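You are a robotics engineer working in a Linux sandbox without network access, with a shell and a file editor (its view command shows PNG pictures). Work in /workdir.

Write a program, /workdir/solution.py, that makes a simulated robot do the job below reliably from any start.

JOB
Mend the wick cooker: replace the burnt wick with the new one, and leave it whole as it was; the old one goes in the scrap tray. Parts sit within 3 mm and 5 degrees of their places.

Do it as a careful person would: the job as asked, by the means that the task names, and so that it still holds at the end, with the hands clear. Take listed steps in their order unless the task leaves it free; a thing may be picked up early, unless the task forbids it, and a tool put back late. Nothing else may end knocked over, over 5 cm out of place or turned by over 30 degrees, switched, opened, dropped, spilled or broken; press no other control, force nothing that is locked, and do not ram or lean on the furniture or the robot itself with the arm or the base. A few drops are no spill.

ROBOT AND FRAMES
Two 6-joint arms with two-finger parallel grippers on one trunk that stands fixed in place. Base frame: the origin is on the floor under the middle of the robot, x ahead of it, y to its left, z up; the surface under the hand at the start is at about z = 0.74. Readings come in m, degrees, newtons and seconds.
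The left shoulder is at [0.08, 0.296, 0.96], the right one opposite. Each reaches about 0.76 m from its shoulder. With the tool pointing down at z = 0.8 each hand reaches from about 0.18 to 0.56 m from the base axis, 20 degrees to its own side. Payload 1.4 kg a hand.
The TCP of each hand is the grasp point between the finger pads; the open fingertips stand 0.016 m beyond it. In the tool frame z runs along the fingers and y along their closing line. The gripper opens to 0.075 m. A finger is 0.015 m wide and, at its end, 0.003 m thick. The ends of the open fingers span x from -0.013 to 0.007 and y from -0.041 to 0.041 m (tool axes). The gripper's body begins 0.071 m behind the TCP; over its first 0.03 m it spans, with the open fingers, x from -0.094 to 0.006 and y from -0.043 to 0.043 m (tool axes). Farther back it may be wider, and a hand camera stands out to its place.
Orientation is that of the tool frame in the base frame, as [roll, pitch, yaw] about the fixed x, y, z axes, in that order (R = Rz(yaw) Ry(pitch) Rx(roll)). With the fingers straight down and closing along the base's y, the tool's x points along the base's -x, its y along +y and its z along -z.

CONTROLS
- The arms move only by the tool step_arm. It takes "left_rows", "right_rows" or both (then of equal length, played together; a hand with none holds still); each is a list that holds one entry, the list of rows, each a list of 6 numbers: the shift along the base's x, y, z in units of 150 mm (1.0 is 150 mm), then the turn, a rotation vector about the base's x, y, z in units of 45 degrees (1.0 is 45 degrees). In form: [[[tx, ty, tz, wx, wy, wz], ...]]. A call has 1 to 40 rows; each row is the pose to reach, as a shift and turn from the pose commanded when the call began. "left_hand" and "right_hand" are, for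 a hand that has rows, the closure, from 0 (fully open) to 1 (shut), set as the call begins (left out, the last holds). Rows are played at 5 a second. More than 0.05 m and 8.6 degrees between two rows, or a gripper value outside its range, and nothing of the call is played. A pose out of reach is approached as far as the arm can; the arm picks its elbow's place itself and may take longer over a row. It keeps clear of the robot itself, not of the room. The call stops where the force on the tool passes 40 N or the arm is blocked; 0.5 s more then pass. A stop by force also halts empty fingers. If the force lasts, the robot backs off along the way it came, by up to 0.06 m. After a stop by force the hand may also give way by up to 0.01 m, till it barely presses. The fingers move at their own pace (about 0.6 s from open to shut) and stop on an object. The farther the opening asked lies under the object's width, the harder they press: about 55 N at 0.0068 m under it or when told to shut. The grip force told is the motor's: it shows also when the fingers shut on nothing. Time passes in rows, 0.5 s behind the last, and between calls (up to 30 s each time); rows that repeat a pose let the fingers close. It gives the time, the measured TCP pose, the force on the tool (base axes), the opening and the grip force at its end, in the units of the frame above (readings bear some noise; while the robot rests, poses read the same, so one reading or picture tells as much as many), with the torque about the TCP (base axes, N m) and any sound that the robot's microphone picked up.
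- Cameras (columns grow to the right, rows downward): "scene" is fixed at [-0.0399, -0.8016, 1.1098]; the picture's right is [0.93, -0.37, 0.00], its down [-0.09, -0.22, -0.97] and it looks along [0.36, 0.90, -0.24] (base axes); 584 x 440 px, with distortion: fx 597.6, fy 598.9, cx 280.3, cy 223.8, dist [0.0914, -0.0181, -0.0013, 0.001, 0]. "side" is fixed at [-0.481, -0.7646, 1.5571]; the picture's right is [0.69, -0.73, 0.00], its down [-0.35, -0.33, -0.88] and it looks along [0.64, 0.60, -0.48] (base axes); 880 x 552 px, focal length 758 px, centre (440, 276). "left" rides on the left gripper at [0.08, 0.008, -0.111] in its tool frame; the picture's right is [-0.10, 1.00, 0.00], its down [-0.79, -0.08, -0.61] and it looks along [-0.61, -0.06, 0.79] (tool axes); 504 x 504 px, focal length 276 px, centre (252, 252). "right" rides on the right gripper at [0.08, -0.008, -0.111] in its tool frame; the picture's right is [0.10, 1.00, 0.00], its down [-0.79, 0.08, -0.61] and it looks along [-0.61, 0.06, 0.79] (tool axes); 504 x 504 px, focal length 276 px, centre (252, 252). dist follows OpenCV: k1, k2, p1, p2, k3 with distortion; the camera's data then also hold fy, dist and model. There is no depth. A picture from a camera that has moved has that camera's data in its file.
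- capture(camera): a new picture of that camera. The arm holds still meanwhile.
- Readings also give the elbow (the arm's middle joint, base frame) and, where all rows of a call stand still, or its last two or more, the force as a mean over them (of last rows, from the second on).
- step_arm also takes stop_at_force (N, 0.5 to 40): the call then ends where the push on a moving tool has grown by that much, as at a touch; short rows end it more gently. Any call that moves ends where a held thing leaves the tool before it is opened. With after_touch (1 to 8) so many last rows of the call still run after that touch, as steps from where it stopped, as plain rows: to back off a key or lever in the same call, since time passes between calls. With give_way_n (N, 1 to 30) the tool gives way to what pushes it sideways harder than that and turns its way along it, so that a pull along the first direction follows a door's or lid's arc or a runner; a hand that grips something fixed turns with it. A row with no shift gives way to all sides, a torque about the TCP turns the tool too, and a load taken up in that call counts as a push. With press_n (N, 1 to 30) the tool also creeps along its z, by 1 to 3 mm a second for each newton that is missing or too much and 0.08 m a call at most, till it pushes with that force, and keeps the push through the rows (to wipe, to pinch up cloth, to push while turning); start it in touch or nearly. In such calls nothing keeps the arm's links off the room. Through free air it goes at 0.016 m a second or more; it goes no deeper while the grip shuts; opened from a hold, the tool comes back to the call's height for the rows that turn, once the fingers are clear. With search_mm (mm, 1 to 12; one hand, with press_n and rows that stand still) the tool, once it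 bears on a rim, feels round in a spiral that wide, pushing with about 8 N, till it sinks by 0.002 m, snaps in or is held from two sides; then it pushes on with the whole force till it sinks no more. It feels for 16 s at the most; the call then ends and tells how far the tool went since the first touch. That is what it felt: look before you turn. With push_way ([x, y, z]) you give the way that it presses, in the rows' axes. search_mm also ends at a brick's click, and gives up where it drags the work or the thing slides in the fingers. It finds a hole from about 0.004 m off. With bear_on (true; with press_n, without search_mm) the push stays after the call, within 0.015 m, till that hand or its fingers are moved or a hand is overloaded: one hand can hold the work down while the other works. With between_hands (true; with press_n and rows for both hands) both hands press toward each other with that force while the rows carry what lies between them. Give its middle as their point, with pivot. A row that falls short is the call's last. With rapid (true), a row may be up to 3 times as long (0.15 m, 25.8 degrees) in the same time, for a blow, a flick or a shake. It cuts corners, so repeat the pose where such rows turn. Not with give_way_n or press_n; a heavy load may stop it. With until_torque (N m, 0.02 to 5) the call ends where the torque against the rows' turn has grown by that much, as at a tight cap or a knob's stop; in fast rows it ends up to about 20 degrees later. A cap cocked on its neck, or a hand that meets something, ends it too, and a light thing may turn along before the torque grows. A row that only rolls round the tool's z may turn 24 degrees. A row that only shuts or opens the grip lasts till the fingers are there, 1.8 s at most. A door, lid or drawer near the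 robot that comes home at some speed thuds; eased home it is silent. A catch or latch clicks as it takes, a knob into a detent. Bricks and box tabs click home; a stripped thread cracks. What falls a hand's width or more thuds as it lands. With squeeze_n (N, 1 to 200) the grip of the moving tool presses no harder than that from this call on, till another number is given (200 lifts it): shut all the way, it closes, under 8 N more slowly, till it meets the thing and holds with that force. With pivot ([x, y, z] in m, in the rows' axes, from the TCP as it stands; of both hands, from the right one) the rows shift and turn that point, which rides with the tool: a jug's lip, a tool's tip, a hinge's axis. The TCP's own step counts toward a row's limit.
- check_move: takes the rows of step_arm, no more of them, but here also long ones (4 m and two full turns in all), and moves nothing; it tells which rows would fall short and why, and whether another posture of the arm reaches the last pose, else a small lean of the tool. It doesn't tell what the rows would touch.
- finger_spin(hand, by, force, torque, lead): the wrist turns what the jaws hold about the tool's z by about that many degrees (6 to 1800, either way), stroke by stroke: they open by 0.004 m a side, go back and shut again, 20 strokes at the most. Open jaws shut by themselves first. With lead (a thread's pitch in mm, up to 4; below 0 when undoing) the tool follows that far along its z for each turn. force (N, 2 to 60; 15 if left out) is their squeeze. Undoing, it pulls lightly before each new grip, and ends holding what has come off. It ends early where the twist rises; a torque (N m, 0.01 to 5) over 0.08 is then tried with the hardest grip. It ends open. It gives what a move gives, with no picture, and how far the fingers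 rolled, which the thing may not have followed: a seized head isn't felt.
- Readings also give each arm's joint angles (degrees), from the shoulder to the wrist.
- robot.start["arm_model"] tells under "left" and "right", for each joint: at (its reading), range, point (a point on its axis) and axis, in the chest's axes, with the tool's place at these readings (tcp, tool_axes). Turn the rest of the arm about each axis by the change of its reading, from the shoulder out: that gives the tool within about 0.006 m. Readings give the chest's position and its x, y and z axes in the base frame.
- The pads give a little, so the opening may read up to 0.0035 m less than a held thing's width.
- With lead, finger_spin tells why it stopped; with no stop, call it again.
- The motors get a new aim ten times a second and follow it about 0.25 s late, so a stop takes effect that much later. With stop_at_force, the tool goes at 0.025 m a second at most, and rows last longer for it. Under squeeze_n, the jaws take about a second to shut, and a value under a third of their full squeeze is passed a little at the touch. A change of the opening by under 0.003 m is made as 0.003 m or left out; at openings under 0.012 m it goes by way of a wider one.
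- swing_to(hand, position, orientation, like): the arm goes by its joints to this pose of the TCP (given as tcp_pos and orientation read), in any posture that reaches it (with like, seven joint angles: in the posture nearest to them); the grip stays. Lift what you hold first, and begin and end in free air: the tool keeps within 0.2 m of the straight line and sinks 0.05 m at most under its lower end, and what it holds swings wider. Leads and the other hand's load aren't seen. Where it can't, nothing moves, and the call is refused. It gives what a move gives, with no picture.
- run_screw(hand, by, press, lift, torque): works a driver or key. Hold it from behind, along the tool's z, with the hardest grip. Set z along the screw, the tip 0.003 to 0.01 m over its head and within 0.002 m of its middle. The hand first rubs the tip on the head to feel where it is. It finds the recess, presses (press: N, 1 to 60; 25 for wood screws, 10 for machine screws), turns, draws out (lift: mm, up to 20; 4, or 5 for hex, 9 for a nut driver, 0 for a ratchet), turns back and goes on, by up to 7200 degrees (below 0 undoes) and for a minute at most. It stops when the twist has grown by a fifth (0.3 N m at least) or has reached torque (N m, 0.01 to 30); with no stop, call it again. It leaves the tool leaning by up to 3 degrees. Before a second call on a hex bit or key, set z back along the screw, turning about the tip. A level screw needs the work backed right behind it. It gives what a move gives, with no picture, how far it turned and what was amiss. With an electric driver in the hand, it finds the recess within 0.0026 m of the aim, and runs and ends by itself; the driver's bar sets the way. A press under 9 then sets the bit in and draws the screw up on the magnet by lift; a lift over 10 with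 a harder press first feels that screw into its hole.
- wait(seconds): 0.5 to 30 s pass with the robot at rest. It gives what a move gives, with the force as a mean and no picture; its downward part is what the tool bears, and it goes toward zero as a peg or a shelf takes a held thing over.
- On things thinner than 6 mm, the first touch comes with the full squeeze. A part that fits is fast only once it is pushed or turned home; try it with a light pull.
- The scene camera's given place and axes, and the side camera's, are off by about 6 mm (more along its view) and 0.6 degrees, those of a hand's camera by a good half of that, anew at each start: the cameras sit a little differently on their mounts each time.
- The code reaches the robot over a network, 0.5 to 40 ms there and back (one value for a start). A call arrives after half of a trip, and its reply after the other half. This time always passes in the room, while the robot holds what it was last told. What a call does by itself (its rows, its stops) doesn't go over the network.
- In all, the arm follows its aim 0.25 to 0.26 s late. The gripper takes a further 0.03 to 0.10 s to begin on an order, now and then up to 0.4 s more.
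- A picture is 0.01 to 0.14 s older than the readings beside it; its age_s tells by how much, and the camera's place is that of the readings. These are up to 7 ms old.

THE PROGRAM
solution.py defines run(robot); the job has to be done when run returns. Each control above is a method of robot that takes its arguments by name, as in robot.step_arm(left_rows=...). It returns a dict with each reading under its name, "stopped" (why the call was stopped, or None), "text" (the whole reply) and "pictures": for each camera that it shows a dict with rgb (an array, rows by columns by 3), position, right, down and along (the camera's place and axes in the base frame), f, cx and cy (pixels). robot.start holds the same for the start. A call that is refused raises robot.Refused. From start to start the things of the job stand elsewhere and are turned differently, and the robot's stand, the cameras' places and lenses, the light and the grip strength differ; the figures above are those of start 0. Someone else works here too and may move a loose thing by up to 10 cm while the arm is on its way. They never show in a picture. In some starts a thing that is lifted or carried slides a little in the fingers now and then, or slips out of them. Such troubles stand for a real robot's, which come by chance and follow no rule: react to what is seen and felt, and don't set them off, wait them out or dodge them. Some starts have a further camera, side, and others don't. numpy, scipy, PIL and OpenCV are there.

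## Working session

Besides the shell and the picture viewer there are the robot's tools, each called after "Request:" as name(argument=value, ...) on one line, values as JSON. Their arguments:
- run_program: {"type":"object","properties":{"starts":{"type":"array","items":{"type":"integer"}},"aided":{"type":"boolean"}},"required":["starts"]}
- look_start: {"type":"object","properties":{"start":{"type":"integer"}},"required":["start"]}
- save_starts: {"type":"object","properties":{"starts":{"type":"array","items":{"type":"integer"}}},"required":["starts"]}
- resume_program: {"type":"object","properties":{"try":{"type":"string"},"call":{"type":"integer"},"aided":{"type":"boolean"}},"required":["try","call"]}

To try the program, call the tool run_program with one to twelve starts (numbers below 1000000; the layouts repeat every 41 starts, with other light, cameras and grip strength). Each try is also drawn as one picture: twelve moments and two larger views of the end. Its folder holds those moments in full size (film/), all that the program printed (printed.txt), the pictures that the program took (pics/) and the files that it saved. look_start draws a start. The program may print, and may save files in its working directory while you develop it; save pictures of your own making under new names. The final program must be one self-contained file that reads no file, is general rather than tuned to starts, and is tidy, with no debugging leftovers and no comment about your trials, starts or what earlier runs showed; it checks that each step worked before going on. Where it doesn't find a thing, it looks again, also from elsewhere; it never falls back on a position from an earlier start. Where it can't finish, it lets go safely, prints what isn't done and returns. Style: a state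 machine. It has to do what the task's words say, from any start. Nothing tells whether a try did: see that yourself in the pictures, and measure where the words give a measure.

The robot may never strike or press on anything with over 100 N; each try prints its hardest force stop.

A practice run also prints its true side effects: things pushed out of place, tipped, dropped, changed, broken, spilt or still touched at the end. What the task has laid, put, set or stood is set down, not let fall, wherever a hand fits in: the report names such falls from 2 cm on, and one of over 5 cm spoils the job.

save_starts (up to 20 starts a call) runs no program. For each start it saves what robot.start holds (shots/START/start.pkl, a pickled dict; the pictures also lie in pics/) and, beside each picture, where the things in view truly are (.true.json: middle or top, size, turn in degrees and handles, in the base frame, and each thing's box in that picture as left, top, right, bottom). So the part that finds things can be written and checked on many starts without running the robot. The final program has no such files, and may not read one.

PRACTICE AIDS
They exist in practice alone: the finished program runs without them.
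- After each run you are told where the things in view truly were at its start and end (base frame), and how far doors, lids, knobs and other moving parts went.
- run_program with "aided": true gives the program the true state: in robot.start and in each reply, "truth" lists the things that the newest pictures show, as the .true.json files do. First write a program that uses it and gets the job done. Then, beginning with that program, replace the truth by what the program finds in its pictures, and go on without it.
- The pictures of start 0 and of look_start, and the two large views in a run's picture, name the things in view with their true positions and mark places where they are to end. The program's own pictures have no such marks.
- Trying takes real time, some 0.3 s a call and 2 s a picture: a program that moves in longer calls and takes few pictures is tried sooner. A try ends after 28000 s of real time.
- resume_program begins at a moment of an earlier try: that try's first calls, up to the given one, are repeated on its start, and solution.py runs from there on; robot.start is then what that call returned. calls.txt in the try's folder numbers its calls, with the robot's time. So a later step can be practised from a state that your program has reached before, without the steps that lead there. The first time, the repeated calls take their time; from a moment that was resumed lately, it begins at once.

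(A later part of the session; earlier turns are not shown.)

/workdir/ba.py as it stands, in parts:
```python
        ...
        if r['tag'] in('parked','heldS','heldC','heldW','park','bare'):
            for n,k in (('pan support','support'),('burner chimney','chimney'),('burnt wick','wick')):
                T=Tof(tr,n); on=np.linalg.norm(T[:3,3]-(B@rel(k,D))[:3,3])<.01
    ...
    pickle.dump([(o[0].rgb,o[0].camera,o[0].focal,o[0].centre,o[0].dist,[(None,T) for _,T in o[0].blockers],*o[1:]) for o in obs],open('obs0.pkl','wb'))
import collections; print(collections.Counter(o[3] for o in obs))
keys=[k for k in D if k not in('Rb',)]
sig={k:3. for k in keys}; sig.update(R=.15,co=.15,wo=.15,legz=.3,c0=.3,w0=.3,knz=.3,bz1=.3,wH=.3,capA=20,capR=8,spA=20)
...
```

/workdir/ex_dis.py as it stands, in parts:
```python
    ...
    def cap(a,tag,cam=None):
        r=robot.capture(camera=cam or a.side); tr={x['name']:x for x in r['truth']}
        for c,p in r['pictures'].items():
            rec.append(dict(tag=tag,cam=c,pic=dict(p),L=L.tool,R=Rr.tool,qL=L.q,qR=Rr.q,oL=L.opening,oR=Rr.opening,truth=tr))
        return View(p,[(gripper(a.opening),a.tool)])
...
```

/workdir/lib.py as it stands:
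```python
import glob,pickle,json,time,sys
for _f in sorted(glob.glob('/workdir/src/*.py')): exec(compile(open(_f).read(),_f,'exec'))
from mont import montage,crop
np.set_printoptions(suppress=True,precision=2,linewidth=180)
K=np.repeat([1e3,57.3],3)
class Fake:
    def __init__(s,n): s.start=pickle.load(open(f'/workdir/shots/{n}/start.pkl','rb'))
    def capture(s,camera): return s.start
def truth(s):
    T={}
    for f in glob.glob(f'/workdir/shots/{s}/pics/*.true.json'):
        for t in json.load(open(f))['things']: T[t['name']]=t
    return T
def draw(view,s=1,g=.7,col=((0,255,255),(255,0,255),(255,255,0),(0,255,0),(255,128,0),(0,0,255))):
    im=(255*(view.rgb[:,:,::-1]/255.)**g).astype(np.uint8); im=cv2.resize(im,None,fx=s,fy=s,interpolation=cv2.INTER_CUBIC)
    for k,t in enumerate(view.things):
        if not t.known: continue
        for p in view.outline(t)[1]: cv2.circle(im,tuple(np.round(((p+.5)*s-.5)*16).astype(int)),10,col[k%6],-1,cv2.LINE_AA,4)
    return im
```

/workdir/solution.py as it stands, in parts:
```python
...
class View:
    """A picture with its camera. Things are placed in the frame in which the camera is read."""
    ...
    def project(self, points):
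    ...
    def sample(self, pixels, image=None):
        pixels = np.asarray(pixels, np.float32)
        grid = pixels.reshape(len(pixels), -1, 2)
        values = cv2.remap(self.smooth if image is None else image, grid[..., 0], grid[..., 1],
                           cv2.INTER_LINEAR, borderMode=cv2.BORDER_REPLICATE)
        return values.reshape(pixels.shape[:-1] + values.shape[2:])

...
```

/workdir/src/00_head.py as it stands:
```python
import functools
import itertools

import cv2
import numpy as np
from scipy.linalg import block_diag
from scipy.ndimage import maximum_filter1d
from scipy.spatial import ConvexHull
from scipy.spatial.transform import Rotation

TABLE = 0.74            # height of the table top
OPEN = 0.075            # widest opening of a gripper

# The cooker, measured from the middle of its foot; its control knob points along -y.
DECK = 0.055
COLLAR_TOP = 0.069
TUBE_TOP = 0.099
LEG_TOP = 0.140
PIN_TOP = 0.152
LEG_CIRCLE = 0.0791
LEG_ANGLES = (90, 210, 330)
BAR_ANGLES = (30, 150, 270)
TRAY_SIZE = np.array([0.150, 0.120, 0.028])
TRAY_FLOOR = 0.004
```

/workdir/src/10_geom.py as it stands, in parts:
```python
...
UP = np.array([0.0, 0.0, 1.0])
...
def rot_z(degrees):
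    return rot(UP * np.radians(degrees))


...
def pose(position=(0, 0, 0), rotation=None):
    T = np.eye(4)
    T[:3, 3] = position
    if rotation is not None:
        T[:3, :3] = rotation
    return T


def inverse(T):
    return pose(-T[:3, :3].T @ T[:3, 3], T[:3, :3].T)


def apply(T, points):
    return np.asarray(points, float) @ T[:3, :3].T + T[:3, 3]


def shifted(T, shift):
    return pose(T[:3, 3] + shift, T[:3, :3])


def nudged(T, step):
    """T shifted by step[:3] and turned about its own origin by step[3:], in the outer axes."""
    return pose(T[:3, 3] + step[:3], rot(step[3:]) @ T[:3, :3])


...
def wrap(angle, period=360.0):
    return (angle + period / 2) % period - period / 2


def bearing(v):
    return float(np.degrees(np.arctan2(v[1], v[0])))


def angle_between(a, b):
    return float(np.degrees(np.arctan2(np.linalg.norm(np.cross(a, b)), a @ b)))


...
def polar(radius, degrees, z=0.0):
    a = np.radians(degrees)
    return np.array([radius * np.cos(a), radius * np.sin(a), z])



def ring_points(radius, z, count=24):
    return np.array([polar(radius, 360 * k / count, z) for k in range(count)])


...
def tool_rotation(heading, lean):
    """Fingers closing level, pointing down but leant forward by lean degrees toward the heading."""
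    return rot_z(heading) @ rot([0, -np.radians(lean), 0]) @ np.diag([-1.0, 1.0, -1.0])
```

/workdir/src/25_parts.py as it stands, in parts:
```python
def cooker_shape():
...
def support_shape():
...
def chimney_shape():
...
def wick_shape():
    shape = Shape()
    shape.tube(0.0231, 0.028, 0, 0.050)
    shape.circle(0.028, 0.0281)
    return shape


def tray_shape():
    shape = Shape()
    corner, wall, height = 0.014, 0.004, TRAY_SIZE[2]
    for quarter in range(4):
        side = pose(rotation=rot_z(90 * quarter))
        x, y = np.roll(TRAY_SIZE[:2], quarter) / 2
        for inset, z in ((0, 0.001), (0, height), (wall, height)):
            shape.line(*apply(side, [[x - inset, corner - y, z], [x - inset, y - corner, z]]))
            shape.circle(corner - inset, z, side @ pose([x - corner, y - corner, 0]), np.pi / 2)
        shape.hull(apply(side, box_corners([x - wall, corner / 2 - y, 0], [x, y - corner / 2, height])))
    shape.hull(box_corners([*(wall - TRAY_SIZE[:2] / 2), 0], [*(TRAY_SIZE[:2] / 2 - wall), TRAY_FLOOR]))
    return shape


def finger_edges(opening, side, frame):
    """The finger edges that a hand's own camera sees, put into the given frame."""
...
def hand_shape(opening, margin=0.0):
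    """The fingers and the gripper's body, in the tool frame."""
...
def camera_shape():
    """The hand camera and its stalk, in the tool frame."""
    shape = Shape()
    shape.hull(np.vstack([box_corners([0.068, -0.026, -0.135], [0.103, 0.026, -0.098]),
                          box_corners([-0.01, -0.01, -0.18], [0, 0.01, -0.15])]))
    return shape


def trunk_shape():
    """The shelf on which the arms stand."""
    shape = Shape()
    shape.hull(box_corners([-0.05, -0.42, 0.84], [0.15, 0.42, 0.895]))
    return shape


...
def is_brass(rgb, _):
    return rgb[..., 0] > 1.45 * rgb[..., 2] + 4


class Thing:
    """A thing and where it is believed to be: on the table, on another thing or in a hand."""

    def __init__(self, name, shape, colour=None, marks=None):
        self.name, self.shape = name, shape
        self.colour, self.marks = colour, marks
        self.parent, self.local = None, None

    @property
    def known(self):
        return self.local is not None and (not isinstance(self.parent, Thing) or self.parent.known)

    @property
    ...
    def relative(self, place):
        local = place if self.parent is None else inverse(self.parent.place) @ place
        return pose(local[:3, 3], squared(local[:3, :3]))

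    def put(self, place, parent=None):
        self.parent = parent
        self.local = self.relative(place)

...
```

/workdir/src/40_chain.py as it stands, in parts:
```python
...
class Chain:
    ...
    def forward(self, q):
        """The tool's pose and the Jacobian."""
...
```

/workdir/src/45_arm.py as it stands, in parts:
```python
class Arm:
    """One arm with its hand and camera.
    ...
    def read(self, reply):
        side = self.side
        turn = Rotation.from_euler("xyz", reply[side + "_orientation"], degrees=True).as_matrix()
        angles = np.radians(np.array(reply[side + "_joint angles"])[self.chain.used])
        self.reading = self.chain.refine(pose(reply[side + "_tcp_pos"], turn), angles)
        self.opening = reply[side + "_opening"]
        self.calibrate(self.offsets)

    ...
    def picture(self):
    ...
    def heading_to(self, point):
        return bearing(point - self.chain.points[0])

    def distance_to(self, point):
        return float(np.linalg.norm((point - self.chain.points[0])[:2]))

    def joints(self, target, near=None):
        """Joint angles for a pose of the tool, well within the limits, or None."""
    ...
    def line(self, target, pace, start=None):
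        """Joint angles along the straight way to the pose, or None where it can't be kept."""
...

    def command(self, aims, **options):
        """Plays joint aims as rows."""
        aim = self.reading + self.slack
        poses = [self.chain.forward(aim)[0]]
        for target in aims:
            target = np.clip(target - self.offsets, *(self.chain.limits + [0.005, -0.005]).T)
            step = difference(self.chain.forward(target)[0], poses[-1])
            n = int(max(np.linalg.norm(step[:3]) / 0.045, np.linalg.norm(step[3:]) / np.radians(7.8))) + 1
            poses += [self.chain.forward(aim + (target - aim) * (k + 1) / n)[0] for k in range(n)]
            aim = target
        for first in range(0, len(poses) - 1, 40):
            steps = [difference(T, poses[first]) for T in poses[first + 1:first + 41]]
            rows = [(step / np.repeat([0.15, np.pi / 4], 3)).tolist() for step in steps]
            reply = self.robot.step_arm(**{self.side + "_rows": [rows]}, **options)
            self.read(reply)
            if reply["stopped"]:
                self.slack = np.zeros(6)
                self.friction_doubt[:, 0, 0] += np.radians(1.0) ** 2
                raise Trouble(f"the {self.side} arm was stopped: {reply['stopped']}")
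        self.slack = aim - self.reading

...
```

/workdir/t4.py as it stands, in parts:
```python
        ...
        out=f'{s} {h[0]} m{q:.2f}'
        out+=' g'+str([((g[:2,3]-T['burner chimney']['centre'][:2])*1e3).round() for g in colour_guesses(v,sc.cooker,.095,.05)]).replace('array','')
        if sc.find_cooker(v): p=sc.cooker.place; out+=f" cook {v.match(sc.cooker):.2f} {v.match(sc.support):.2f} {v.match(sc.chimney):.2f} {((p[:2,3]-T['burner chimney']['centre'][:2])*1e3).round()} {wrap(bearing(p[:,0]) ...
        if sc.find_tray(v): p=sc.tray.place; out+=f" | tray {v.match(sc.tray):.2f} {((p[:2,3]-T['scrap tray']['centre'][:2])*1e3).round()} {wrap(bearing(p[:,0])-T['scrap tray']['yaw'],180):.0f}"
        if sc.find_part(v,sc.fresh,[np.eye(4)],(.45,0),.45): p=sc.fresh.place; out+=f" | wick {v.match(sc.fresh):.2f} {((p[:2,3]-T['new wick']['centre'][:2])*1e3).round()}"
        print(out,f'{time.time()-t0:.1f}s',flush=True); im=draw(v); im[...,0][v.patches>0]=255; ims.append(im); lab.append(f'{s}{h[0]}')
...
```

View /workdir/v/a.png

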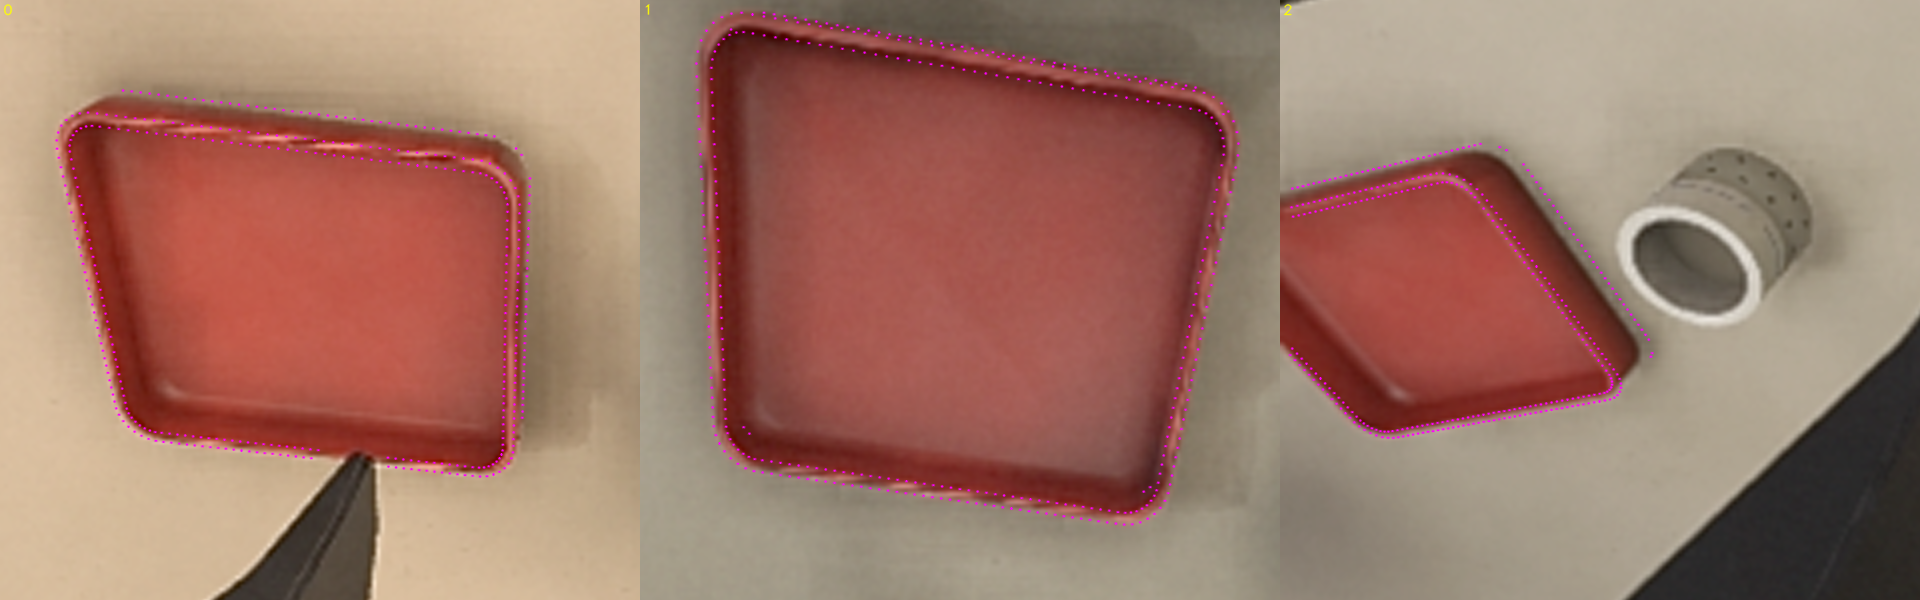

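```bash
cd /workdir; python3 - <<'E'
s=open('src/25_parts.py').read()
s=s.replace("((0, 0.001), (0, height), (wall, height))","((wall, 0.001), (0, height), (wall, height))")
s=s.replace('''    def __init__(self, name, shape, colour=None, marks=None):
        self.name, self.shape = name, shape
        self.colour, self.marks = colour, marks
        self.parent, self.local = None, None
''','''    def __init__(self, name, shape, colour=None, marks=None):
        self.name, self.shape = name, shape
        self.colour, self.marks = colour, marks
        self.parent, self.local = None, None

    @property
    def radius(self):
        return np.linalg.norm(self.shape.points[:, :2], axis=1).max()
''')
s+='''
class Part(Thing):
    """A part of the cooker that comes off.

    pad: the height at which it is pinched; width: what it measures there; opening and force: of the fingers.
    seat, entry, clear: the height of its foot over the cooker's when it sits, first engages and is drawn free.
    period: the turn after which it looks the same, 0 if it is round."""

    def __init__(self, name, shape, colour, marks, pad, width, opening, force, seat, entry, clear, period):
        super().__init__(name, shape, colour, marks)
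        self.pad, self.width, self.opening, self.force = pad, width, opening, force
        self.seat, self.entry, self.clear, self.period = seat, entry, clear, period
        self.turn = 0.0             # how it was turned on the cooker
        self.last_seen = None

    def grasp(self, heading, lean, along=0.0):
        """The tool's pose in the part's frame."""
        return pose(polar(along, heading, self.pad), tool_rotation(heading, lean)) @ pose([0, 0, -0.009])

'''
open('src/25_parts.py','w').write(s)
s=open('src/10_geom.py').read()
s+='''

def heading_of(tool):
    return bearing(tool[:3, 1]) - 90


def tilt_of(T):
    return angle_between(T[:3, 2], UP)


def turn_of(T):
    """How far a pose that is about upright is turned about the vertical."""
    return bearing([T[0, 0] + T[1, 1], T[1, 0] - T[0, 1]])


'''
open('src/10_geom.py','w').write(s)
s=open('src/45_arm.py').read()
s=s.replace("[16, 5]","[24, 5]")
open('src/45_arm.py','w').write(s)
E
cat > src/50_scene.py <<'E'
# ---------------------------------------------------------------- what is where

GOOD_MATCH, FAIR_MATCH = 0.6, 0.45
STANDING = spread(0.02, 0.0003, 0.1, 15)
STEADY = spread(0.005, 0.0003, 0.1, 2)
SEATED = spread(0.003, 0.003, 2, 5)
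HELD = spread(0.008, 0.006, 4, 4)


class TableMap:
    """The parts of the table that some picture has shown bare."""

    CELL = 0.005
    CORNER = np.array([0.05, -0.8])

    def __init__(self):
        x, y = np.meshgrid(np.arange(170), np.arange(320), indexing="ij")
        self.points = np.dstack([np.dstack([x, y]) * self.CELL + self.CORNER, np.full(x.shape, TABLE)])
        self.bare = np.zeros(x.shape, bool)
        self.barred = np.zeros(x.shape, bool)

    def within(self, centre, radius):
        return np.linalg.norm(self.points[..., :2] - centre[:2], axis=-1) < radius

    def add(self, view, cooker):
        """Takes in those table-like stretches of the picture that reach the cooker or what is known to be table."""
        pixels = view.project(self.points).round().astype(int)
        inside = view.inside(pixels) & (np.linalg.norm(self.points - view.eye, axis=-1) < 0.75)
        labels = view.patches[pixels[..., 1] * inside, pixels[..., 0] * inside] * inside
        known = self.bare | self.within(cooker.place[:3, 3], 0.15)
        for label in np.unique(labels[known & (labels > 0)]):
            patch = labels == label
            if (patch & known).sum() > max(60, 0.04 * patch.sum()):
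                self.bare |= patch

    def room(self, also_free=()):
        """For each cell, the distance to the nearest one that may be taken or beyond the table."""
        free = self.bare & ~self.barred
        for thing in also_free:
            free = free | self.within(thing.place[:3, 3], thing.radius + 0.03)
        return cv2.distanceTransform(np.pad(free, 1).astype(np.uint8), cv2.DIST_L2, 5)[1:-1, 1:-1] * self.CELL

    def cell(self, point):
        index = np.round((point[:2] - self.CORNER) / self.CELL).astype(int)
        return tuple(np.clip(index, 0, np.array(self.bare.shape) - 1))


class Scene:
    """The things of the job, and the ways to find them in pictures."""

    def __init__(self):
        self.cooker = Thing("cooker", cooker_shape(), is_green, ring_points(0.07, DECK + 0.0001))
        self.tray = Thing("scrap tray", tray_shape(), is_red, ring_points(0.045, TRAY_FLOOR + 0.0001))
        self.support = Part("pan support", support_shape(), is_dark, ring_points(0.074, 0.0059),
                            pad=0.024, width=0.0064, opening=0.04, force=200,
                            seat=LEG_TOP, entry=PIN_TOP, clear=0.177, period=120)
        self.chimney = Part("chimney", chimney_shape(), is_brass, ring_points(0.003, 0.0991, 6),
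                            pad=0.091, width=0.015, opening=0.04, force=200,
                            seat=DECK, entry=COLLAR_TOP, clear=0.127, period=120)
        self.burnt, self.fresh = (Part(name, wick_shape(), colour, ring_points(0.0255, 0.0501),
                                       pad=0.037, width=0.055, opening=OPEN, force=30,
                                       seat=DECK, entry=TUBE_TOP, clear=0.122, period=0)
                                  for name, colour in (("burnt wick", is_dark), ("new wick", is_pale)))
        self.parts = [self.support, self.chimney, self.burnt, self.fresh]
        self.things = [self.cooker, self.tray, *self.parts]
        for part in (self.support, self.chimney, self.burnt):
            part.parent, part.local = self.cooker, pose([0, 0, part.seat])
        self.table = TableMap()

    def look(self, arm):
        return View(arm.picture(), arm, self.things)

    def held_by(self, arm):
        return next((part for part in self.parts if part.parent is arm), None)

    def standing(self):
        """The things whose places are known and that no hand holds."""
        return [thing for thing in self.things if thing.known and not isinstance(thing.parent, Arm)]

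    @staticmethod
    def measure_mount(view):
        """How well the fingers in the picture matched, and where the camera sits on its hand by them."""
        arm = view.arm
        fingers = Thing("fingers", finger_edges(arm.opening, arm.side, inverse(arm.mount)))
        fingers.parent, fingers.local = arm, arm.mount
        view.things, view.hand = [fingers], None
        starts = [arm.mount @ pose([x, y, 0]) for x, y in itertools.product((-0.004, 0, 0.004), repeat=2)]
        fit = max((Fit(view, {fingers: spread(0.004, 0.004, 0.35, 0.35)}, MIDDLING, {fingers: start})
                   for start in starts), key=lambda fit: fit.quality)
        return fit.quality, arm.mount @ inverse(fit.result[1][0]) @ arm.mount

    @staticmethod
    def accept_best(fits):
        best = max((fit for fit in fits if fit.quality >= FAIR_MATCH), key=lambda fit: fit.score, default=None)
        if best:
            best.accept()
        return best is not None

    def refit(self, view, free):
        """Measures things that should be about where they are believed to be."""
        fits = [Fit(view, free, NARROW), Fit(view, free, WIDE)]
        if max(fit.quality for fit in fits) < GOOD_MATCH:
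            best = max(fits, key=lambda fit: fit.score)
            worst = min(free, key=best.matches.get)
            for step in np.vstack([np.diag(free[worst]), -np.diag(free[worst])]):
                if np.abs(step[:3]).max() > 0.002 or np.abs(step[3:]).max() > 0.03:
                    start = {worst: worst.relative(nudged(worst.place, step * np.repeat([0.7, 1.5], 3)))}
                    fits.append(Fit(view, free, WIDE[1:], start))
        return self.accept_best(fits)

    def find_cooker(self, view):
        cooker = self.cooker
        free = {cooker: spread(0.04, 0.0003, 0.1, 20)}
        turns = range(0, 120, 20)
        fits = [Fit(view, free, WIDE[:1] + WIDE, {cooker: guess @ pose(rotation=rot_z(turn))})
                for guess in colour_guesses(view, cooker, 0.095, 0.05) for turn in turns]
        before = cooker.local
        if not self.accept_best(fit for fit in fits if fit.shown > 0.7 and fit.score > FAIR_MATCH):
            return False
        choices = [cooker.local @ pose(rotation=rot_z(turn)) for turn in (0, 120, 240)]
        if before is None:
            cooker.local = max(choices, key=lambda choice: self.knob_match(view, choice))
        else:
            cooker.local = min(choices, key=lambda choice: abs(wrap(turn_of(choice) - turn_of(before))))
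        return True

    def knob_match(self, view, place):
        """How well one of the three turns that the legs allow puts the knob and the filler cap."""
        brass = np.vstack([ring_points(0.006, 0.0641, 6) + polar(0.0682, 31),
                           ring_points(0.007, 0, 6)[:, [0, 2, 1]] + [0, -0.107, 0.0623]])
        self.cooker.local = place
        colours = view.sample(view.project(apply(place, brass)))
        return view.match(self.cooker) + 0.05 * is_brass(colours, view.white).mean()

    def find_tray(self, view):
        tray = self.tray
        fits = [Fit(view, {tray: STANDING}, WIDE, {tray: guess @ pose(rotation=rot_z(turn))})
                for guess in colour_guesses(view, tray, 0.068, 0.028) for turn in range(0, 180, 30)]
        return self.accept_best(fit for fit in fits if fit.shown > 0.7)

    def find_part(self, view, part, centre, radius):
        """Searches the table around the centre."""
        parent, part.parent = part.parent, None
        rests = [pose(rotation=rot_z(turn)) for turn in range(0, max(part.period, 1), 10)]
        fits = [Fit(view, {part: STANDING}, MIDDLING, {part: guess})
                for guess in outline_guesses(view, part, rests, centre, radius)]
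        if self.accept_best(fit for fit in fits if fit.shown > 0.7 and fit.quality > 0.52):
            return True
        part.parent = parent
        return False

    def find(self, view, thing, centre, radius):
        if thing is self.cooker:
            return self.find_cooker(view)
        if thing is self.tray:
            return self.find_tray(view)
        return self.find_part(view, thing, centre, radius)


E
cat > src/60_plan.py <<'E'
# ---------------------------------------------------------------- planning

Goal = collections.namedtuple("Goal", "cost parent place any_turn")
Plan = collections.namedtuple("Plan", "cost arm grasp parent place")

LEANS = (20, 25, 15, 30, 10, 35, 40, 45, 50)
SWINGS = (0, 20, -20, 40, -40, 60, -60)
HOVER = 0.055           # the hand waits this far above a grasp
CRUISE = TABLE + 0.21   # the empty hand crosses the table no lower


class Planner:
    """Chooses arms, grasps, spots and ways that are within reach and clear of everything known."""

    def __init__(self, scene, arms):
        self.scene, self.arms = scene, arms
        self.camera, self.trunk = camera_shape(), trunk_shape()

    def clearance(self, tool, opening, load=None, ignore=None):
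        movers = [(hand_shape(round(opening, 3)), tool), (self.camera, tool)]
        if load:
            movers.append((load.shape, tool @ load.local))
        fixed = [(thing.shape, thing.place) for thing in self.scene.standing() if thing is not ignore]
        return min(min(apply(place, shape.cloud)[:, 2].min() - TABLE,
                       *(gap(shape, place, *other) for other in fixed + [(self.trunk, np.eye(4))]))
                   for shape, place in movers)

    def effort(self, arm, tool, part, rise, on_cooker):
        """The cost of working at this pose of the tool and of rising from it; infinite where it can't be done."""
        low = arm.joints(tool) if arm.distance_to(tool[:3, 3]) < 0.7 else None
        high = None if low is None else arm.joints(shifted(tool, rise * UP), low)
        if high is None:
            return np.inf
        elbow = np.degrees(min(low[2], high[2]))
        room = min(self.clearance(shifted(tool, z * UP), part.opening, ignore=part) for z in (0, rise / 2, rise))
        if elbow < 36 or room < 0.005:
            return np.inf
        cost = (max(55 - elbow, 0) / 14) ** 2 + (max(0.016 - room, 0) / 0.006) ** 2
        if on_cooker and part is not self.scene.support:
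            behind = heading_of(tool) + 180 - turn_of(self.scene.cooker.place)
            cost += max(1 - min(abs(wrap(behind - leg)) for leg in LEG_ANGLES) / 30, 0)
        return cost

    def grasps(self, arm, part):
        """Ways to pinch the part, each with its cost."""
        if part.parent is arm:
            return [(0.0, inverse(part.local))]
        ahead = arm.heading_to(part.place[:3, 3]) - turn_of(part.place)
        if part is self.scene.support:
            ways = [(bar + back, along) for bar in BAR_ANGLES for back, along in ((0, 0.022), (180, -0.026))]
        else:
            ways = [(ahead + swing, 0.0) for swing in SWINGS]
        return [(((lean - 20) / 10) ** 2 + (wrap(heading - ahead) / 35) ** 2, part.grasp(heading, lean, along))
                for heading, along in ways for lean in LEANS if abs(wrap(heading - ahead)) < 80]

    def choose(self, part, goals):
        """The cheapest way for one arm to bring the part to one of the goals, or None."""
        cooker, options = self.scene.cooker, []
        for arm in [part.parent] if isinstance(part.parent, Arm) else self.arms:
            for (cost, grasp), goal in itertools.product(self.grasps(arm, part), goals(arm)):
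                ahead = arm.heading_to(goal.place[:3, 3]) - heading_of(grasp)
                for turn in [ahead + swing for swing in SWINGS] if goal.any_turn else [turn_of(goal.place)]:
                    options.append((cost + goal.cost + (wrap(turn - ahead) / 35) ** 2, arm, grasp, goal, turn))
        efforts = {}

        def effort(arm, place, grasp, parent):
            tool = place @ grasp
            key = arm.side, (tool.round(3) + 0.0).tobytes()
            if key not in efforts:
                rise = max(HOVER, part.clear - part.seat) + 0.01 if parent is cooker else HOVER
                efforts[key] = self.effort(arm, tool, part, rise, parent is cooker)
            return efforts[key]

        best = None
        for cost, arm, grasp, goal, turn in sorted(options, key=lambda option: option[0]):
            if best and cost >= best.cost:
                break
            if part.parent is not arm:
                cost += effort(arm, part.place, grasp, part.parent)
            if cost < (best.cost if best else np.inf):
                place = pose(goal.place[:3, 3], rot_z(turn)) if goal.any_turn else goal.place
                cost += effort(arm, place, grasp, goal.parent)
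                if cost < (best.cost if best else np.inf):
                    best = Plan(cost, arm, grasp, goal.parent, place)
        return best

    def seats(self, part):
        """The part's place on the cooker, turned as it was if at all possible."""
        cooker = self.scene.cooker
        turns = range(0, 360, part.period or 360)
        goals = [Goal(12.0 * (turn > 0), cooker, cooker.place @ pose(part.seat * UP, rot_z(part.turn + turn)),
                      not part.period) for turn in turns]
        return lambda arm: goals

    def tray_spots(self, _):
        tray = self.scene.tray
        goals = [Goal((x / 0.02) ** 2 + (y / 0.01) ** 2, tray, tray.place @ pose([x, y, TRAY_FLOOR]), True)
                 for x in (-0.025, 0, 0.025) for y in (-0.01, 0, 0.01)]
        return lambda arm: goals

    def table_spots(self, part, onward=None):
        """Free spots of the table: out of the way, or handy for bringing the part on to the given point."""
        scene = self.scene
        points = scene.table.points[::3, ::3].reshape(-1, 3)
        room = scene.table.room()[::3, ::3].ravel() + 0.008
        for thing in scene.standing():
            if thing is not part:
                room = np.minimum(room, np.linalg.norm((points - thing.place[:3, 3])[:, :2], axis=1) - thing.radius)
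        points, room = points[room > part.radius + 0.018], room[room > part.radius + 0.018] - part.radius

        def away(centre):
            return np.linalg.norm((points - centre)[:, :2], axis=1)

        def strain(distance):
            return (np.maximum(distance - 0.49, 0) / 0.05) ** 2 + (np.maximum(0.33 - distance, 0) / 0.04) ** 2

        cost = (np.maximum(0.05 - room, 0) / 0.02) ** 2 + away(part.place[:3, 3]) / 0.15
        if onward is None:
            for thing in (scene.tray, scene.fresh):
                if thing.known and thing.parent is None and thing is not part:
                    cost += (np.maximum(0.22 + part.radius - away(thing.place[:3, 3]), 0) / 0.05) ** 2
        else:
            cost += np.min([strain(np.maximum(away(arm.chain.points[0]), arm.distance_to(onward) + 0.03))
                            for arm in self.arms], axis=0)

        @functools.cache
        def goals(arm):
            total = cost + strain(away(arm.chain.points[0]))
            spots = best_apart([(-total[k], pose(points[k])) for k in np.argsort(total)[:150]], 8, 0.035)
            return [Goal(total[away(spot[:3, 3]).argmin()], None, spot, True) for spot in spots]

        return goals

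    def outlook(self, point, swing=0, arms=None):
        """An arm and a pose of its tool from which its camera has the point well in view, or None."""
        for arm in sorted(arms or self.arms, key=lambda arm: arm.distance_to(point)):
            for lean, distance in itertools.product((10, 20, 30, 0, 40), (0.34, 0.4, 0.46)):
                heading = arm.heading_to(point) + swing
                turn = tool_rotation(heading, lean)
                eye = point - distance * tool_rotation(heading, lean + 17)[:, 2]
                tool = pose(eye - turn @ arm.mount[:3, 3], turn)
                fits = tool[2, 3] > TABLE + 0.17 and arm.distance_to(tool[:3, 3]) > 0.2 and arm.joints(tool) is not None
                if fits and self.clearance(tool, arm.opening, self.scene.held_by(arm)) > 0.025:
                    return arm, tool
        return None

    def raised(self, arm, tool, height, near):
        """Joint angles for the pose lifted to the height, and drawn in as far as reach demands."""
        inward = -polar(1, arm.heading_to(tool[:3, 3]))
        for pull in np.arange(0, 0.25, 0.02):
            q = arm.joints(shifted(tool, max(height - tool[2, 3], 0) * UP + pull * inward), near)
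            if q is not None:
                return q
        return None

    def route(self, arm, target):
        """Joint angles along the lowest safe way to the pose, or None."""
        load, end = self.scene.held_by(arm), arm.joints(target)
        if end is None:
            return None
        pace = 0.02 if load else 0.03
        needed = min(0.02, *(self.clearance(tool, arm.opening, load) - 0.003 for tool in (arm.place, target)))
        lowest = min(arm.place[2, 3], target[2, 3])
        if not load and np.linalg.norm((target - arm.place)[:2, 3]) > 0.06:
            lowest = max(lowest, CRUISE)
        room = self.scene.table.room(self.scene.standing())

        def safe(q):
            tool = arm.chain.forward(q)[0]
            if load:
                foot = (tool @ load.local)[:3, 3]
                if foot[2] < TABLE + 0.16 and room[self.scene.table.cell(foot)] < load.radius / 2:
                    return False
            return self.clearance(tool, arm.opening, load) >= needed

        for height in np.arange(lowest, max(lowest, 1.04) + 0.001, 0.015):
            stops = [arm.q, self.raised(arm, arm.place, height, arm.q), self.raised(arm, target, height, end), end]
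            if any(q is None for q in stops):
                continue
            legs = [arm.line(arm.chain.forward(b)[0], pace, a) if load or k != 1 else arm.arc(a, b, pace)
                    for k, (a, b) in enumerate(zip(stops, stops[1:])) if np.abs(b - a).max() > 0.003]
            if all(legs) and all(safe(q) for leg in legs for q in leg):
                return [q for leg in legs for q in leg + leg[-1:]] or [end]
        return None


E
python3 - <<'E'
s=open('/workdir/src/45_arm.py').read()
s=s.replace('''    def command(self''','''    @staticmethod
    def arc(start, end, pace):
        """Joint angles that go evenly from start to end."""
        return list(np.linspace(start, end, 2 + int(0.4 * np.abs(end - start).max() / pace))[1:])

    def command(self''')
open('/workdir/src/45_arm.py','w').write(s)
s=open('/workdir/src/00_head.py').read()
s=s.replace("import functools","import collections\nimport functools")
open('/workdir/src/00_head.py','w').write(s)
E
cat > t6.py <<'E'
from lib import *
def f(p): 
    if p is None: return 'NONE'
    T=p.place@p.grasp
    return f"{p.arm.side[0]} c{p.cost:.1f} l{180-tilt_of(T):.0f} h{wrap(heading_of(T)-p.arm.heading_to(T[:3,3])):.0f}"+(f" ({p.place[0,3]:.2f},{p.place[1,3]:.2f})" if p.parent is None else '')
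for s in map(int,sys.argv[1:]):
    t0=time.time(); T=truth(s); sc=Scene(); R=Fake(s); arms=[Arm(R,h) for h in('left','right')]; pl=Planner(sc,arms)
    for a in arms: a.picture()
    P=lambda n,y:pose([*T[n]['centre'][:2],TABLE],rot_z(T[y]['yaw']))
    sc.cooker.local=P('burner chimney','wick cooker'); sc.tray.local=P('scrap tray','scrap tray'); sc.fresh.local=P('new wick','new wick')
    c=sc.cooker.place[:3,3]; X=sc.table.points
    sc.table.bare=(X[...,0]>sc.tray.place[0,3]-.1)&(abs(X[...,1])<.6)&(X[...,0]<.75)&~((X[...,0]>c[0]+.18)&(abs(X[...,1]-c[1]+.05)<.22))
    out=[]
    def go(part,goals,relay=None):
        p=pl.choose(part,goals(part))
        if relay is not None and (p is None or p.cost>4):
            r=pl.choose(part,pl.table_spots(part,relay))
            if r and (p is None or r.cost+2<p.cost):
                out.append(f'[{f(p)}] relay '+f(r)); part.put(r.place,r.parent); p=pl.choose(part,goals(part))
        out.append(f(p))
        if p: part.put(p.place,p.parent)
    go(sc.support,pl.table_spots); go(sc.chimney,pl.table_spots); go(sc.burnt,pl.tray_spots,sc.tray.place[:3,3]); go(sc.fresh,pl.seats,c); go(sc.chimney,pl.seats); go(sc.support,pl.seats)
    print(s,' | '.join(out),f'{time.time()-t0:.0f}s',flush=True)
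E
(python3 t6.py $(seq 0 20) > /tmp/a.txt 2>&1 & python3 t6.py $(seq 21 40) > /tmp/b.txt 2>&1; wait); cat /tmp/a.txt /tmp/b.txt
```

```text
0 l c1.8 l20 h-0 (0.36,0.45) | l c2.2 l20 h0 (0.55,0.45) | l c0.5 l20 h0 | l c0.5 l20 h20 | l c0.0 l20 h0 | l c0.1 l20 h-11 0s
1 l c3.6 l20 h0 (0.41,0.49) | l c2.6 l20 h-0 (0.58,0.42) | l c0.1 l20 h0 | l c0.4 l20 h0 | l c0.4 l20 h0 | l c0.8 l20 h-33 0s
2 l c24.1 l35 h0 (0.41,-0.24) | l c1.7 l20 h-0 (0.40,0.50) | l c0.8 l20 h0 | l c0.8 l20 h20 | l c0.3 l20 h20 | l c5.3 l35 h51 1s
3 l c1.8 l20 h-0 (0.52,0.39) | l c2.3 l20 h-0 (0.36,0.29) | l c2.1 l30 h0 | [r c5.2 l35 h0] relay r c1.9 l20 h0 (0.38,-0.02) | l c0.5 l20 h20 | l c0.0 l20 h0 | l c0.1 l20 h-12 1s
4 l c2.2 l20 h-0 (0.41,0.43) | l c2.0 l15 h0 (0.28,0.07) | l c0.5 l20 h0 | l c0.9 l25 h0 | l c0.5 l15 h0 | l c0.5 l20 h-23 0s
5 l c2.5 l20 h0 (0.42,0.48) | l c2.4 l20 h0 (0.58,0.40) | l c0.5 l25 h0 | l c0.2 l20 h0 | l c0.3 l20 h0 | l c0.7 l20 h25 0s
6 l c2.2 l20 h0 (0.44,0.37) | l c2.4 l20 h-0 (0.56,0.26) | l c0.9 l25 h0 | l c0.7 l20 h0 | l c0.2 l20 h0 | l c0.5 l20 h-23 0s
7 l c2.5 l20 h-0 (0.55,0.35) | l c1.5 l20 h-0 (0.38,0.29) | [r c4.3 l35 h0] relay l c1.8 l15 h0 (0.40,-0.05) | r c0.0 l20 h-0 | [r c4.6 l35 h-20] relay r c1.8 l20 h0 (0.40,-0.07) | l c0.5 l20 h0 | l c0.0 l20 h0 | l c0.8 l20 h28 2s
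8 l c1.8 l20 h0 (0.40,0.40) | l c2.7 l20 h0 (0.52,0.29) | l c0.8 l20 h0 | l c1.6 l30 h-20 | l c0.4 l20 h-20 | l c0.1 l20 h9 1s
9 l c2.2 l25 h0 (0.47,0.43) | l c2.0 l20 h0 (0.38,0.05) | l c2.1 l30 h0 | [NONE] relay r c3.8 l35 h0 (0.47,-0.02) | l c1.1 l15 h20 | l c0.4 l20 h20 | l c0.5 l25 h-17 2s
10 l c2.4 l20 h-0 (0.47,0.39) | l c3.2 l25 h0 (0.59,0.28) | l c1.8 l30 h0 | [r c4.1 l35 h-0] relay r c2.1 l20 h0 (0.36,-0.02) | l c0.1 l20 h-0 | l c0.3 l25 h0 | l c0.7 l20 h-28 1s
11 l c23.3 l35 h0 (0.41,-0.24) | l c1.7 l20 h0 (0.46,0.49) | l c0.7 l20 h0 | l c1.8 l30 h0 | l c0.3 l20 h20 | l c4.9 l35 h45 1s
12 l c1.8 l20 h-0 (0.48,0.42) | l c1.7 l20 h-0 (0.29,0.03) | l c2.0 l30 h-0 | [r c4.9 l35 h20] relay r c0.9 l20 h0 (0.40,-0.07) | l c0.8 l20 h20 | l c0.3 l20 h20 | l c0.1 l20 h-10 1s
13 l c1.8 l20 h-0 (0.53,0.46) | l c2.0 l20 h-0 (0.36,0.39) | l c0.6 l20 h0 | l c8.8 l40 h-41 | l c0.0 l20 h0 | l c0.1 l20 h9 1s
14 l c1.8 l20 h0 (0.46,0.40) | l c2.5 l20 h0 (0.30,0.50) | l c1.1 l25 h0 | l c0.5 l20 h-20 | l c0.0 l20 h0 | l c0.1 l20 h10 0s
15 l c3.6 l20 h-0 (0.35,0.49) | l c1.6 l20 h0 (0.53,0.50) | l c0.4 l20 h-0 | l c0.4 l20 h0 | l c0.0 l20 h0 | l c0.3 l20 h-18 0s
16 l c1.7 l20 h0 (0.38,0.42) | l c2.0 l20 h0 (0.55,0.35) | l c0.8 l20 h0 | [l c6.2 l40 h0] relay r c2.9 l25 h0 (0.48,-0.01) | l c0.8 l20 h-20 | l c0.6 l20 h20 | l c0.0 l20 h-1 1s
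17 l c2.4 l20 h0 (0.38,0.43) | l c1.4 l20 h0 (0.55,0.37) | l c0.2 l20 h0 | l c0.2 l20 h0 | l c0.0 l20 h0 | l c0.7 l20 h-32 0s
18 l c1.7 l20 h0 (0.47,0.45) | l c3.5 l25 h0 (0.59,0.34) | l c2.2 l30 h0 | l c1.2 l25 h-20 | l c0.6 l25 h-20 | l c0.1 l20 h8 1s
19 l c3.0 l20 h0 (0.36,0.49) | l c1.7 l20 h0 (0.53,0.43) | l c0.7 l20 h0 | l c0.8 l20 h20 | l c0.3 l20 h20 | l c0.3 l20 h-17 0s
20 l c2.7 l20 h-0 (0.44,0.48) | l c2.3 l20 h0 (0.28,0.52) | l c0.7 l20 h0 | l c0.7 l20 h-20 | l c0.0 l20 h0 | l c0.1 l20 h5 0s
21 l c2.2 l20 h-0 (0.46,0.32) | l c2.8 l20 h0 (0.35,0.48) | r c0.7 l25 h0 | r c0.7 l25 h0 | l c0.0 l20 h0 | l c0.5 l20 h-26 0s
22 l c2.7 l20 h0 (0.38,0.34) | l c3.1 l20 h0 (0.56,0.37) | r c0.7 l20 h0 | l c0.9 l25 h20 | l c0.3 l20 h20 | l c0.4 l20 h-19 0s
23 l c1.8 l20 h-0 (0.50,0.42) | l c2.1 l20 h0 (0.38,0.29) | l c2.1 l30 h0 | [NONE] relay r c4.0 l35 h0 (0.44,-0.02) | l c0.5 l20 h20 | l c0.0 l20 h0 | l c0.2 l20 h-13 1s
24 l c2.6 l25 h-0 (0.55,0.35) | l c2.2 l25 h0 (0.40,0.26) | l c1.0 l25 h0 | [NONE] relay r c4.9 l30 h0 (0.36,0.03) | l c1.0 l20 h-20 | l c0.8 l25 h-20 | l c0.9 l25 h3 1s
25 l c1.8 l20 h-0 (0.50,0.31) | l c2.5 l20 h0 (0.38,0.45) | r c1.1 l25 h0 | r c1.9 l25 h20 | l c0.0 l20 h-0 | l c0.1 l20 h10 0s
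26 l c1.8 l20 h0 (0.38,0.43) | l c1.7 l20 h0 (0.55,0.37) | l c0.7 l20 h0 | [NONE] relay r c1.8 l25 h0 (0.46,-0.01) | l c0.7 l20 h0 | l c0.3 l20 h20 | l c0.2 l20 h-12 1s
27 l c1.8 l20 h0 (0.46,0.40) | l c3.4 l20 h0 (0.56,0.28) | l c2.1 l30 h0 | [l c7.2 l40 h0] relay r c1.4 l20 h0 (0.38,-0.02) | l c0.8 l20 h-20 | l c0.3 l20 h-20 | l c0.2 l20 h12 2s
28 l c1.8 l20 h-0 (0.38,0.39) | l c2.6 l20 h0 (0.56,0.39) | l c0.8 l20 h0 | r c0.9 l25 h0 | l c0.3 l20 h-20 | l c0.1 l20 h11 0s
29 l c2.1 l20 h0 (0.48,0.42) | l c2.6 l20 h-0 (0.36,0.31) | l c2.0 l30 h0 | [NONE] relay r c4.1 l35 h0 (0.44,-0.02) | l c0.3 l20 h0 | l c0.0 l20 h0 | l c0.4 l20 h-23 2s
30 l c2.2 l20 h-0 (0.44,0.42) | l c2.6 l25 h0 (0.59,0.34) | l c0.8 l25 h0 | [NONE] relay r c1.9 l20 h-0 (0.38,0.04) | l c0.4 l20 h0 | l c0.2 l25 h0 | l c0.5 l20 h25 2s
31 l c2.8 l20 h-0 (0.41,0.49) | l c2.8 l25 h0 (0.58,0.43) | l c1.0 l25 h-0 | l c1.4 l25 h20 | l c0.8 l25 h20 | l c0.0 l20 h-4 1s
32 l c1.7 l20 h-0 (0.38,0.40) | l c2.2 l20 h0 (0.56,0.40) | l c0.8 l20 h0 | r c1.7 l30 h20 | l c0.0 l20 h0 | l c0.0 l20 h3 1s
33 l c2.3 l20 h0 (0.50,0.45) | l c2.2 l20 h0 (0.36,0.35) | l c0.4 l20 h0 | [l c6.3 l40 h-20] relay r c3.4 l25 h0 (0.35,0.07) | l c0.4 l20 h-0 | l c0.0 l20 h0 | l c0.6 l20 h29 1s
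34 l c1.7 l20 h-0 (0.41,0.35) | l c2.9 l20 h0 (0.53,0.25) | r c1.8 l30 h0 | r c1.8 l30 h20 | l c0.5 l20 h-20 | l c0.1 l20 h5 1s
35 l c2.0 l20 h-0 (0.52,0.39) | l c2.0 l20 h0 (0.36,0.31) | l c3.2 l35 h0 | l c0.5 l25 h0 | l c0.0 l20 h0 | l c0.3 l20 h-21 1s
36 l c1.8 l20 h0 (0.38,0.35) | l c3.0 l20 h0 (0.56,0.35) | l c0.6 l20 h0 | r c0.3 l20 h0 | l c0.5 l20 h-20 | l c0.0 l20 h4 0s
37 l c1.7 l20 h-0 (0.50,0.39) | l c2.3 l20 h-0 (0.36,0.29) | l c2.2 l30 h0 | r c4.1 l35 h0 | l c0.0 l20 h0 | l c0.0 l20 h-2 1s
38 l c2.0 l20 h0 (0.36,0.43) | l c2.3 l20 h-0 (0.55,0.43) | l c0.7 l20 h-20 | l c0.3 l20 h-0 | l c0.0 l20 h0 | l c0.3 l20 h-21 0s
39 r c2.0 l20 h-0 (0.28,0.16) | l c1.6 l25 h0 (0.48,0.16) | r c3.7 l10 h-40 | r c0.8 l20 h-20 | l c0.3 l25 h0 | r c0.1 l20 h12 2s
40 l c2.0 l20 h-0 (0.48,0.35) | l c2.5 l20 h-0 (0.35,0.48) | l c0.3 l20 h-0 | r c2.2 l30 h0 | l c0.0 l20 h0 | l c0.3 l20 h20 0s
```

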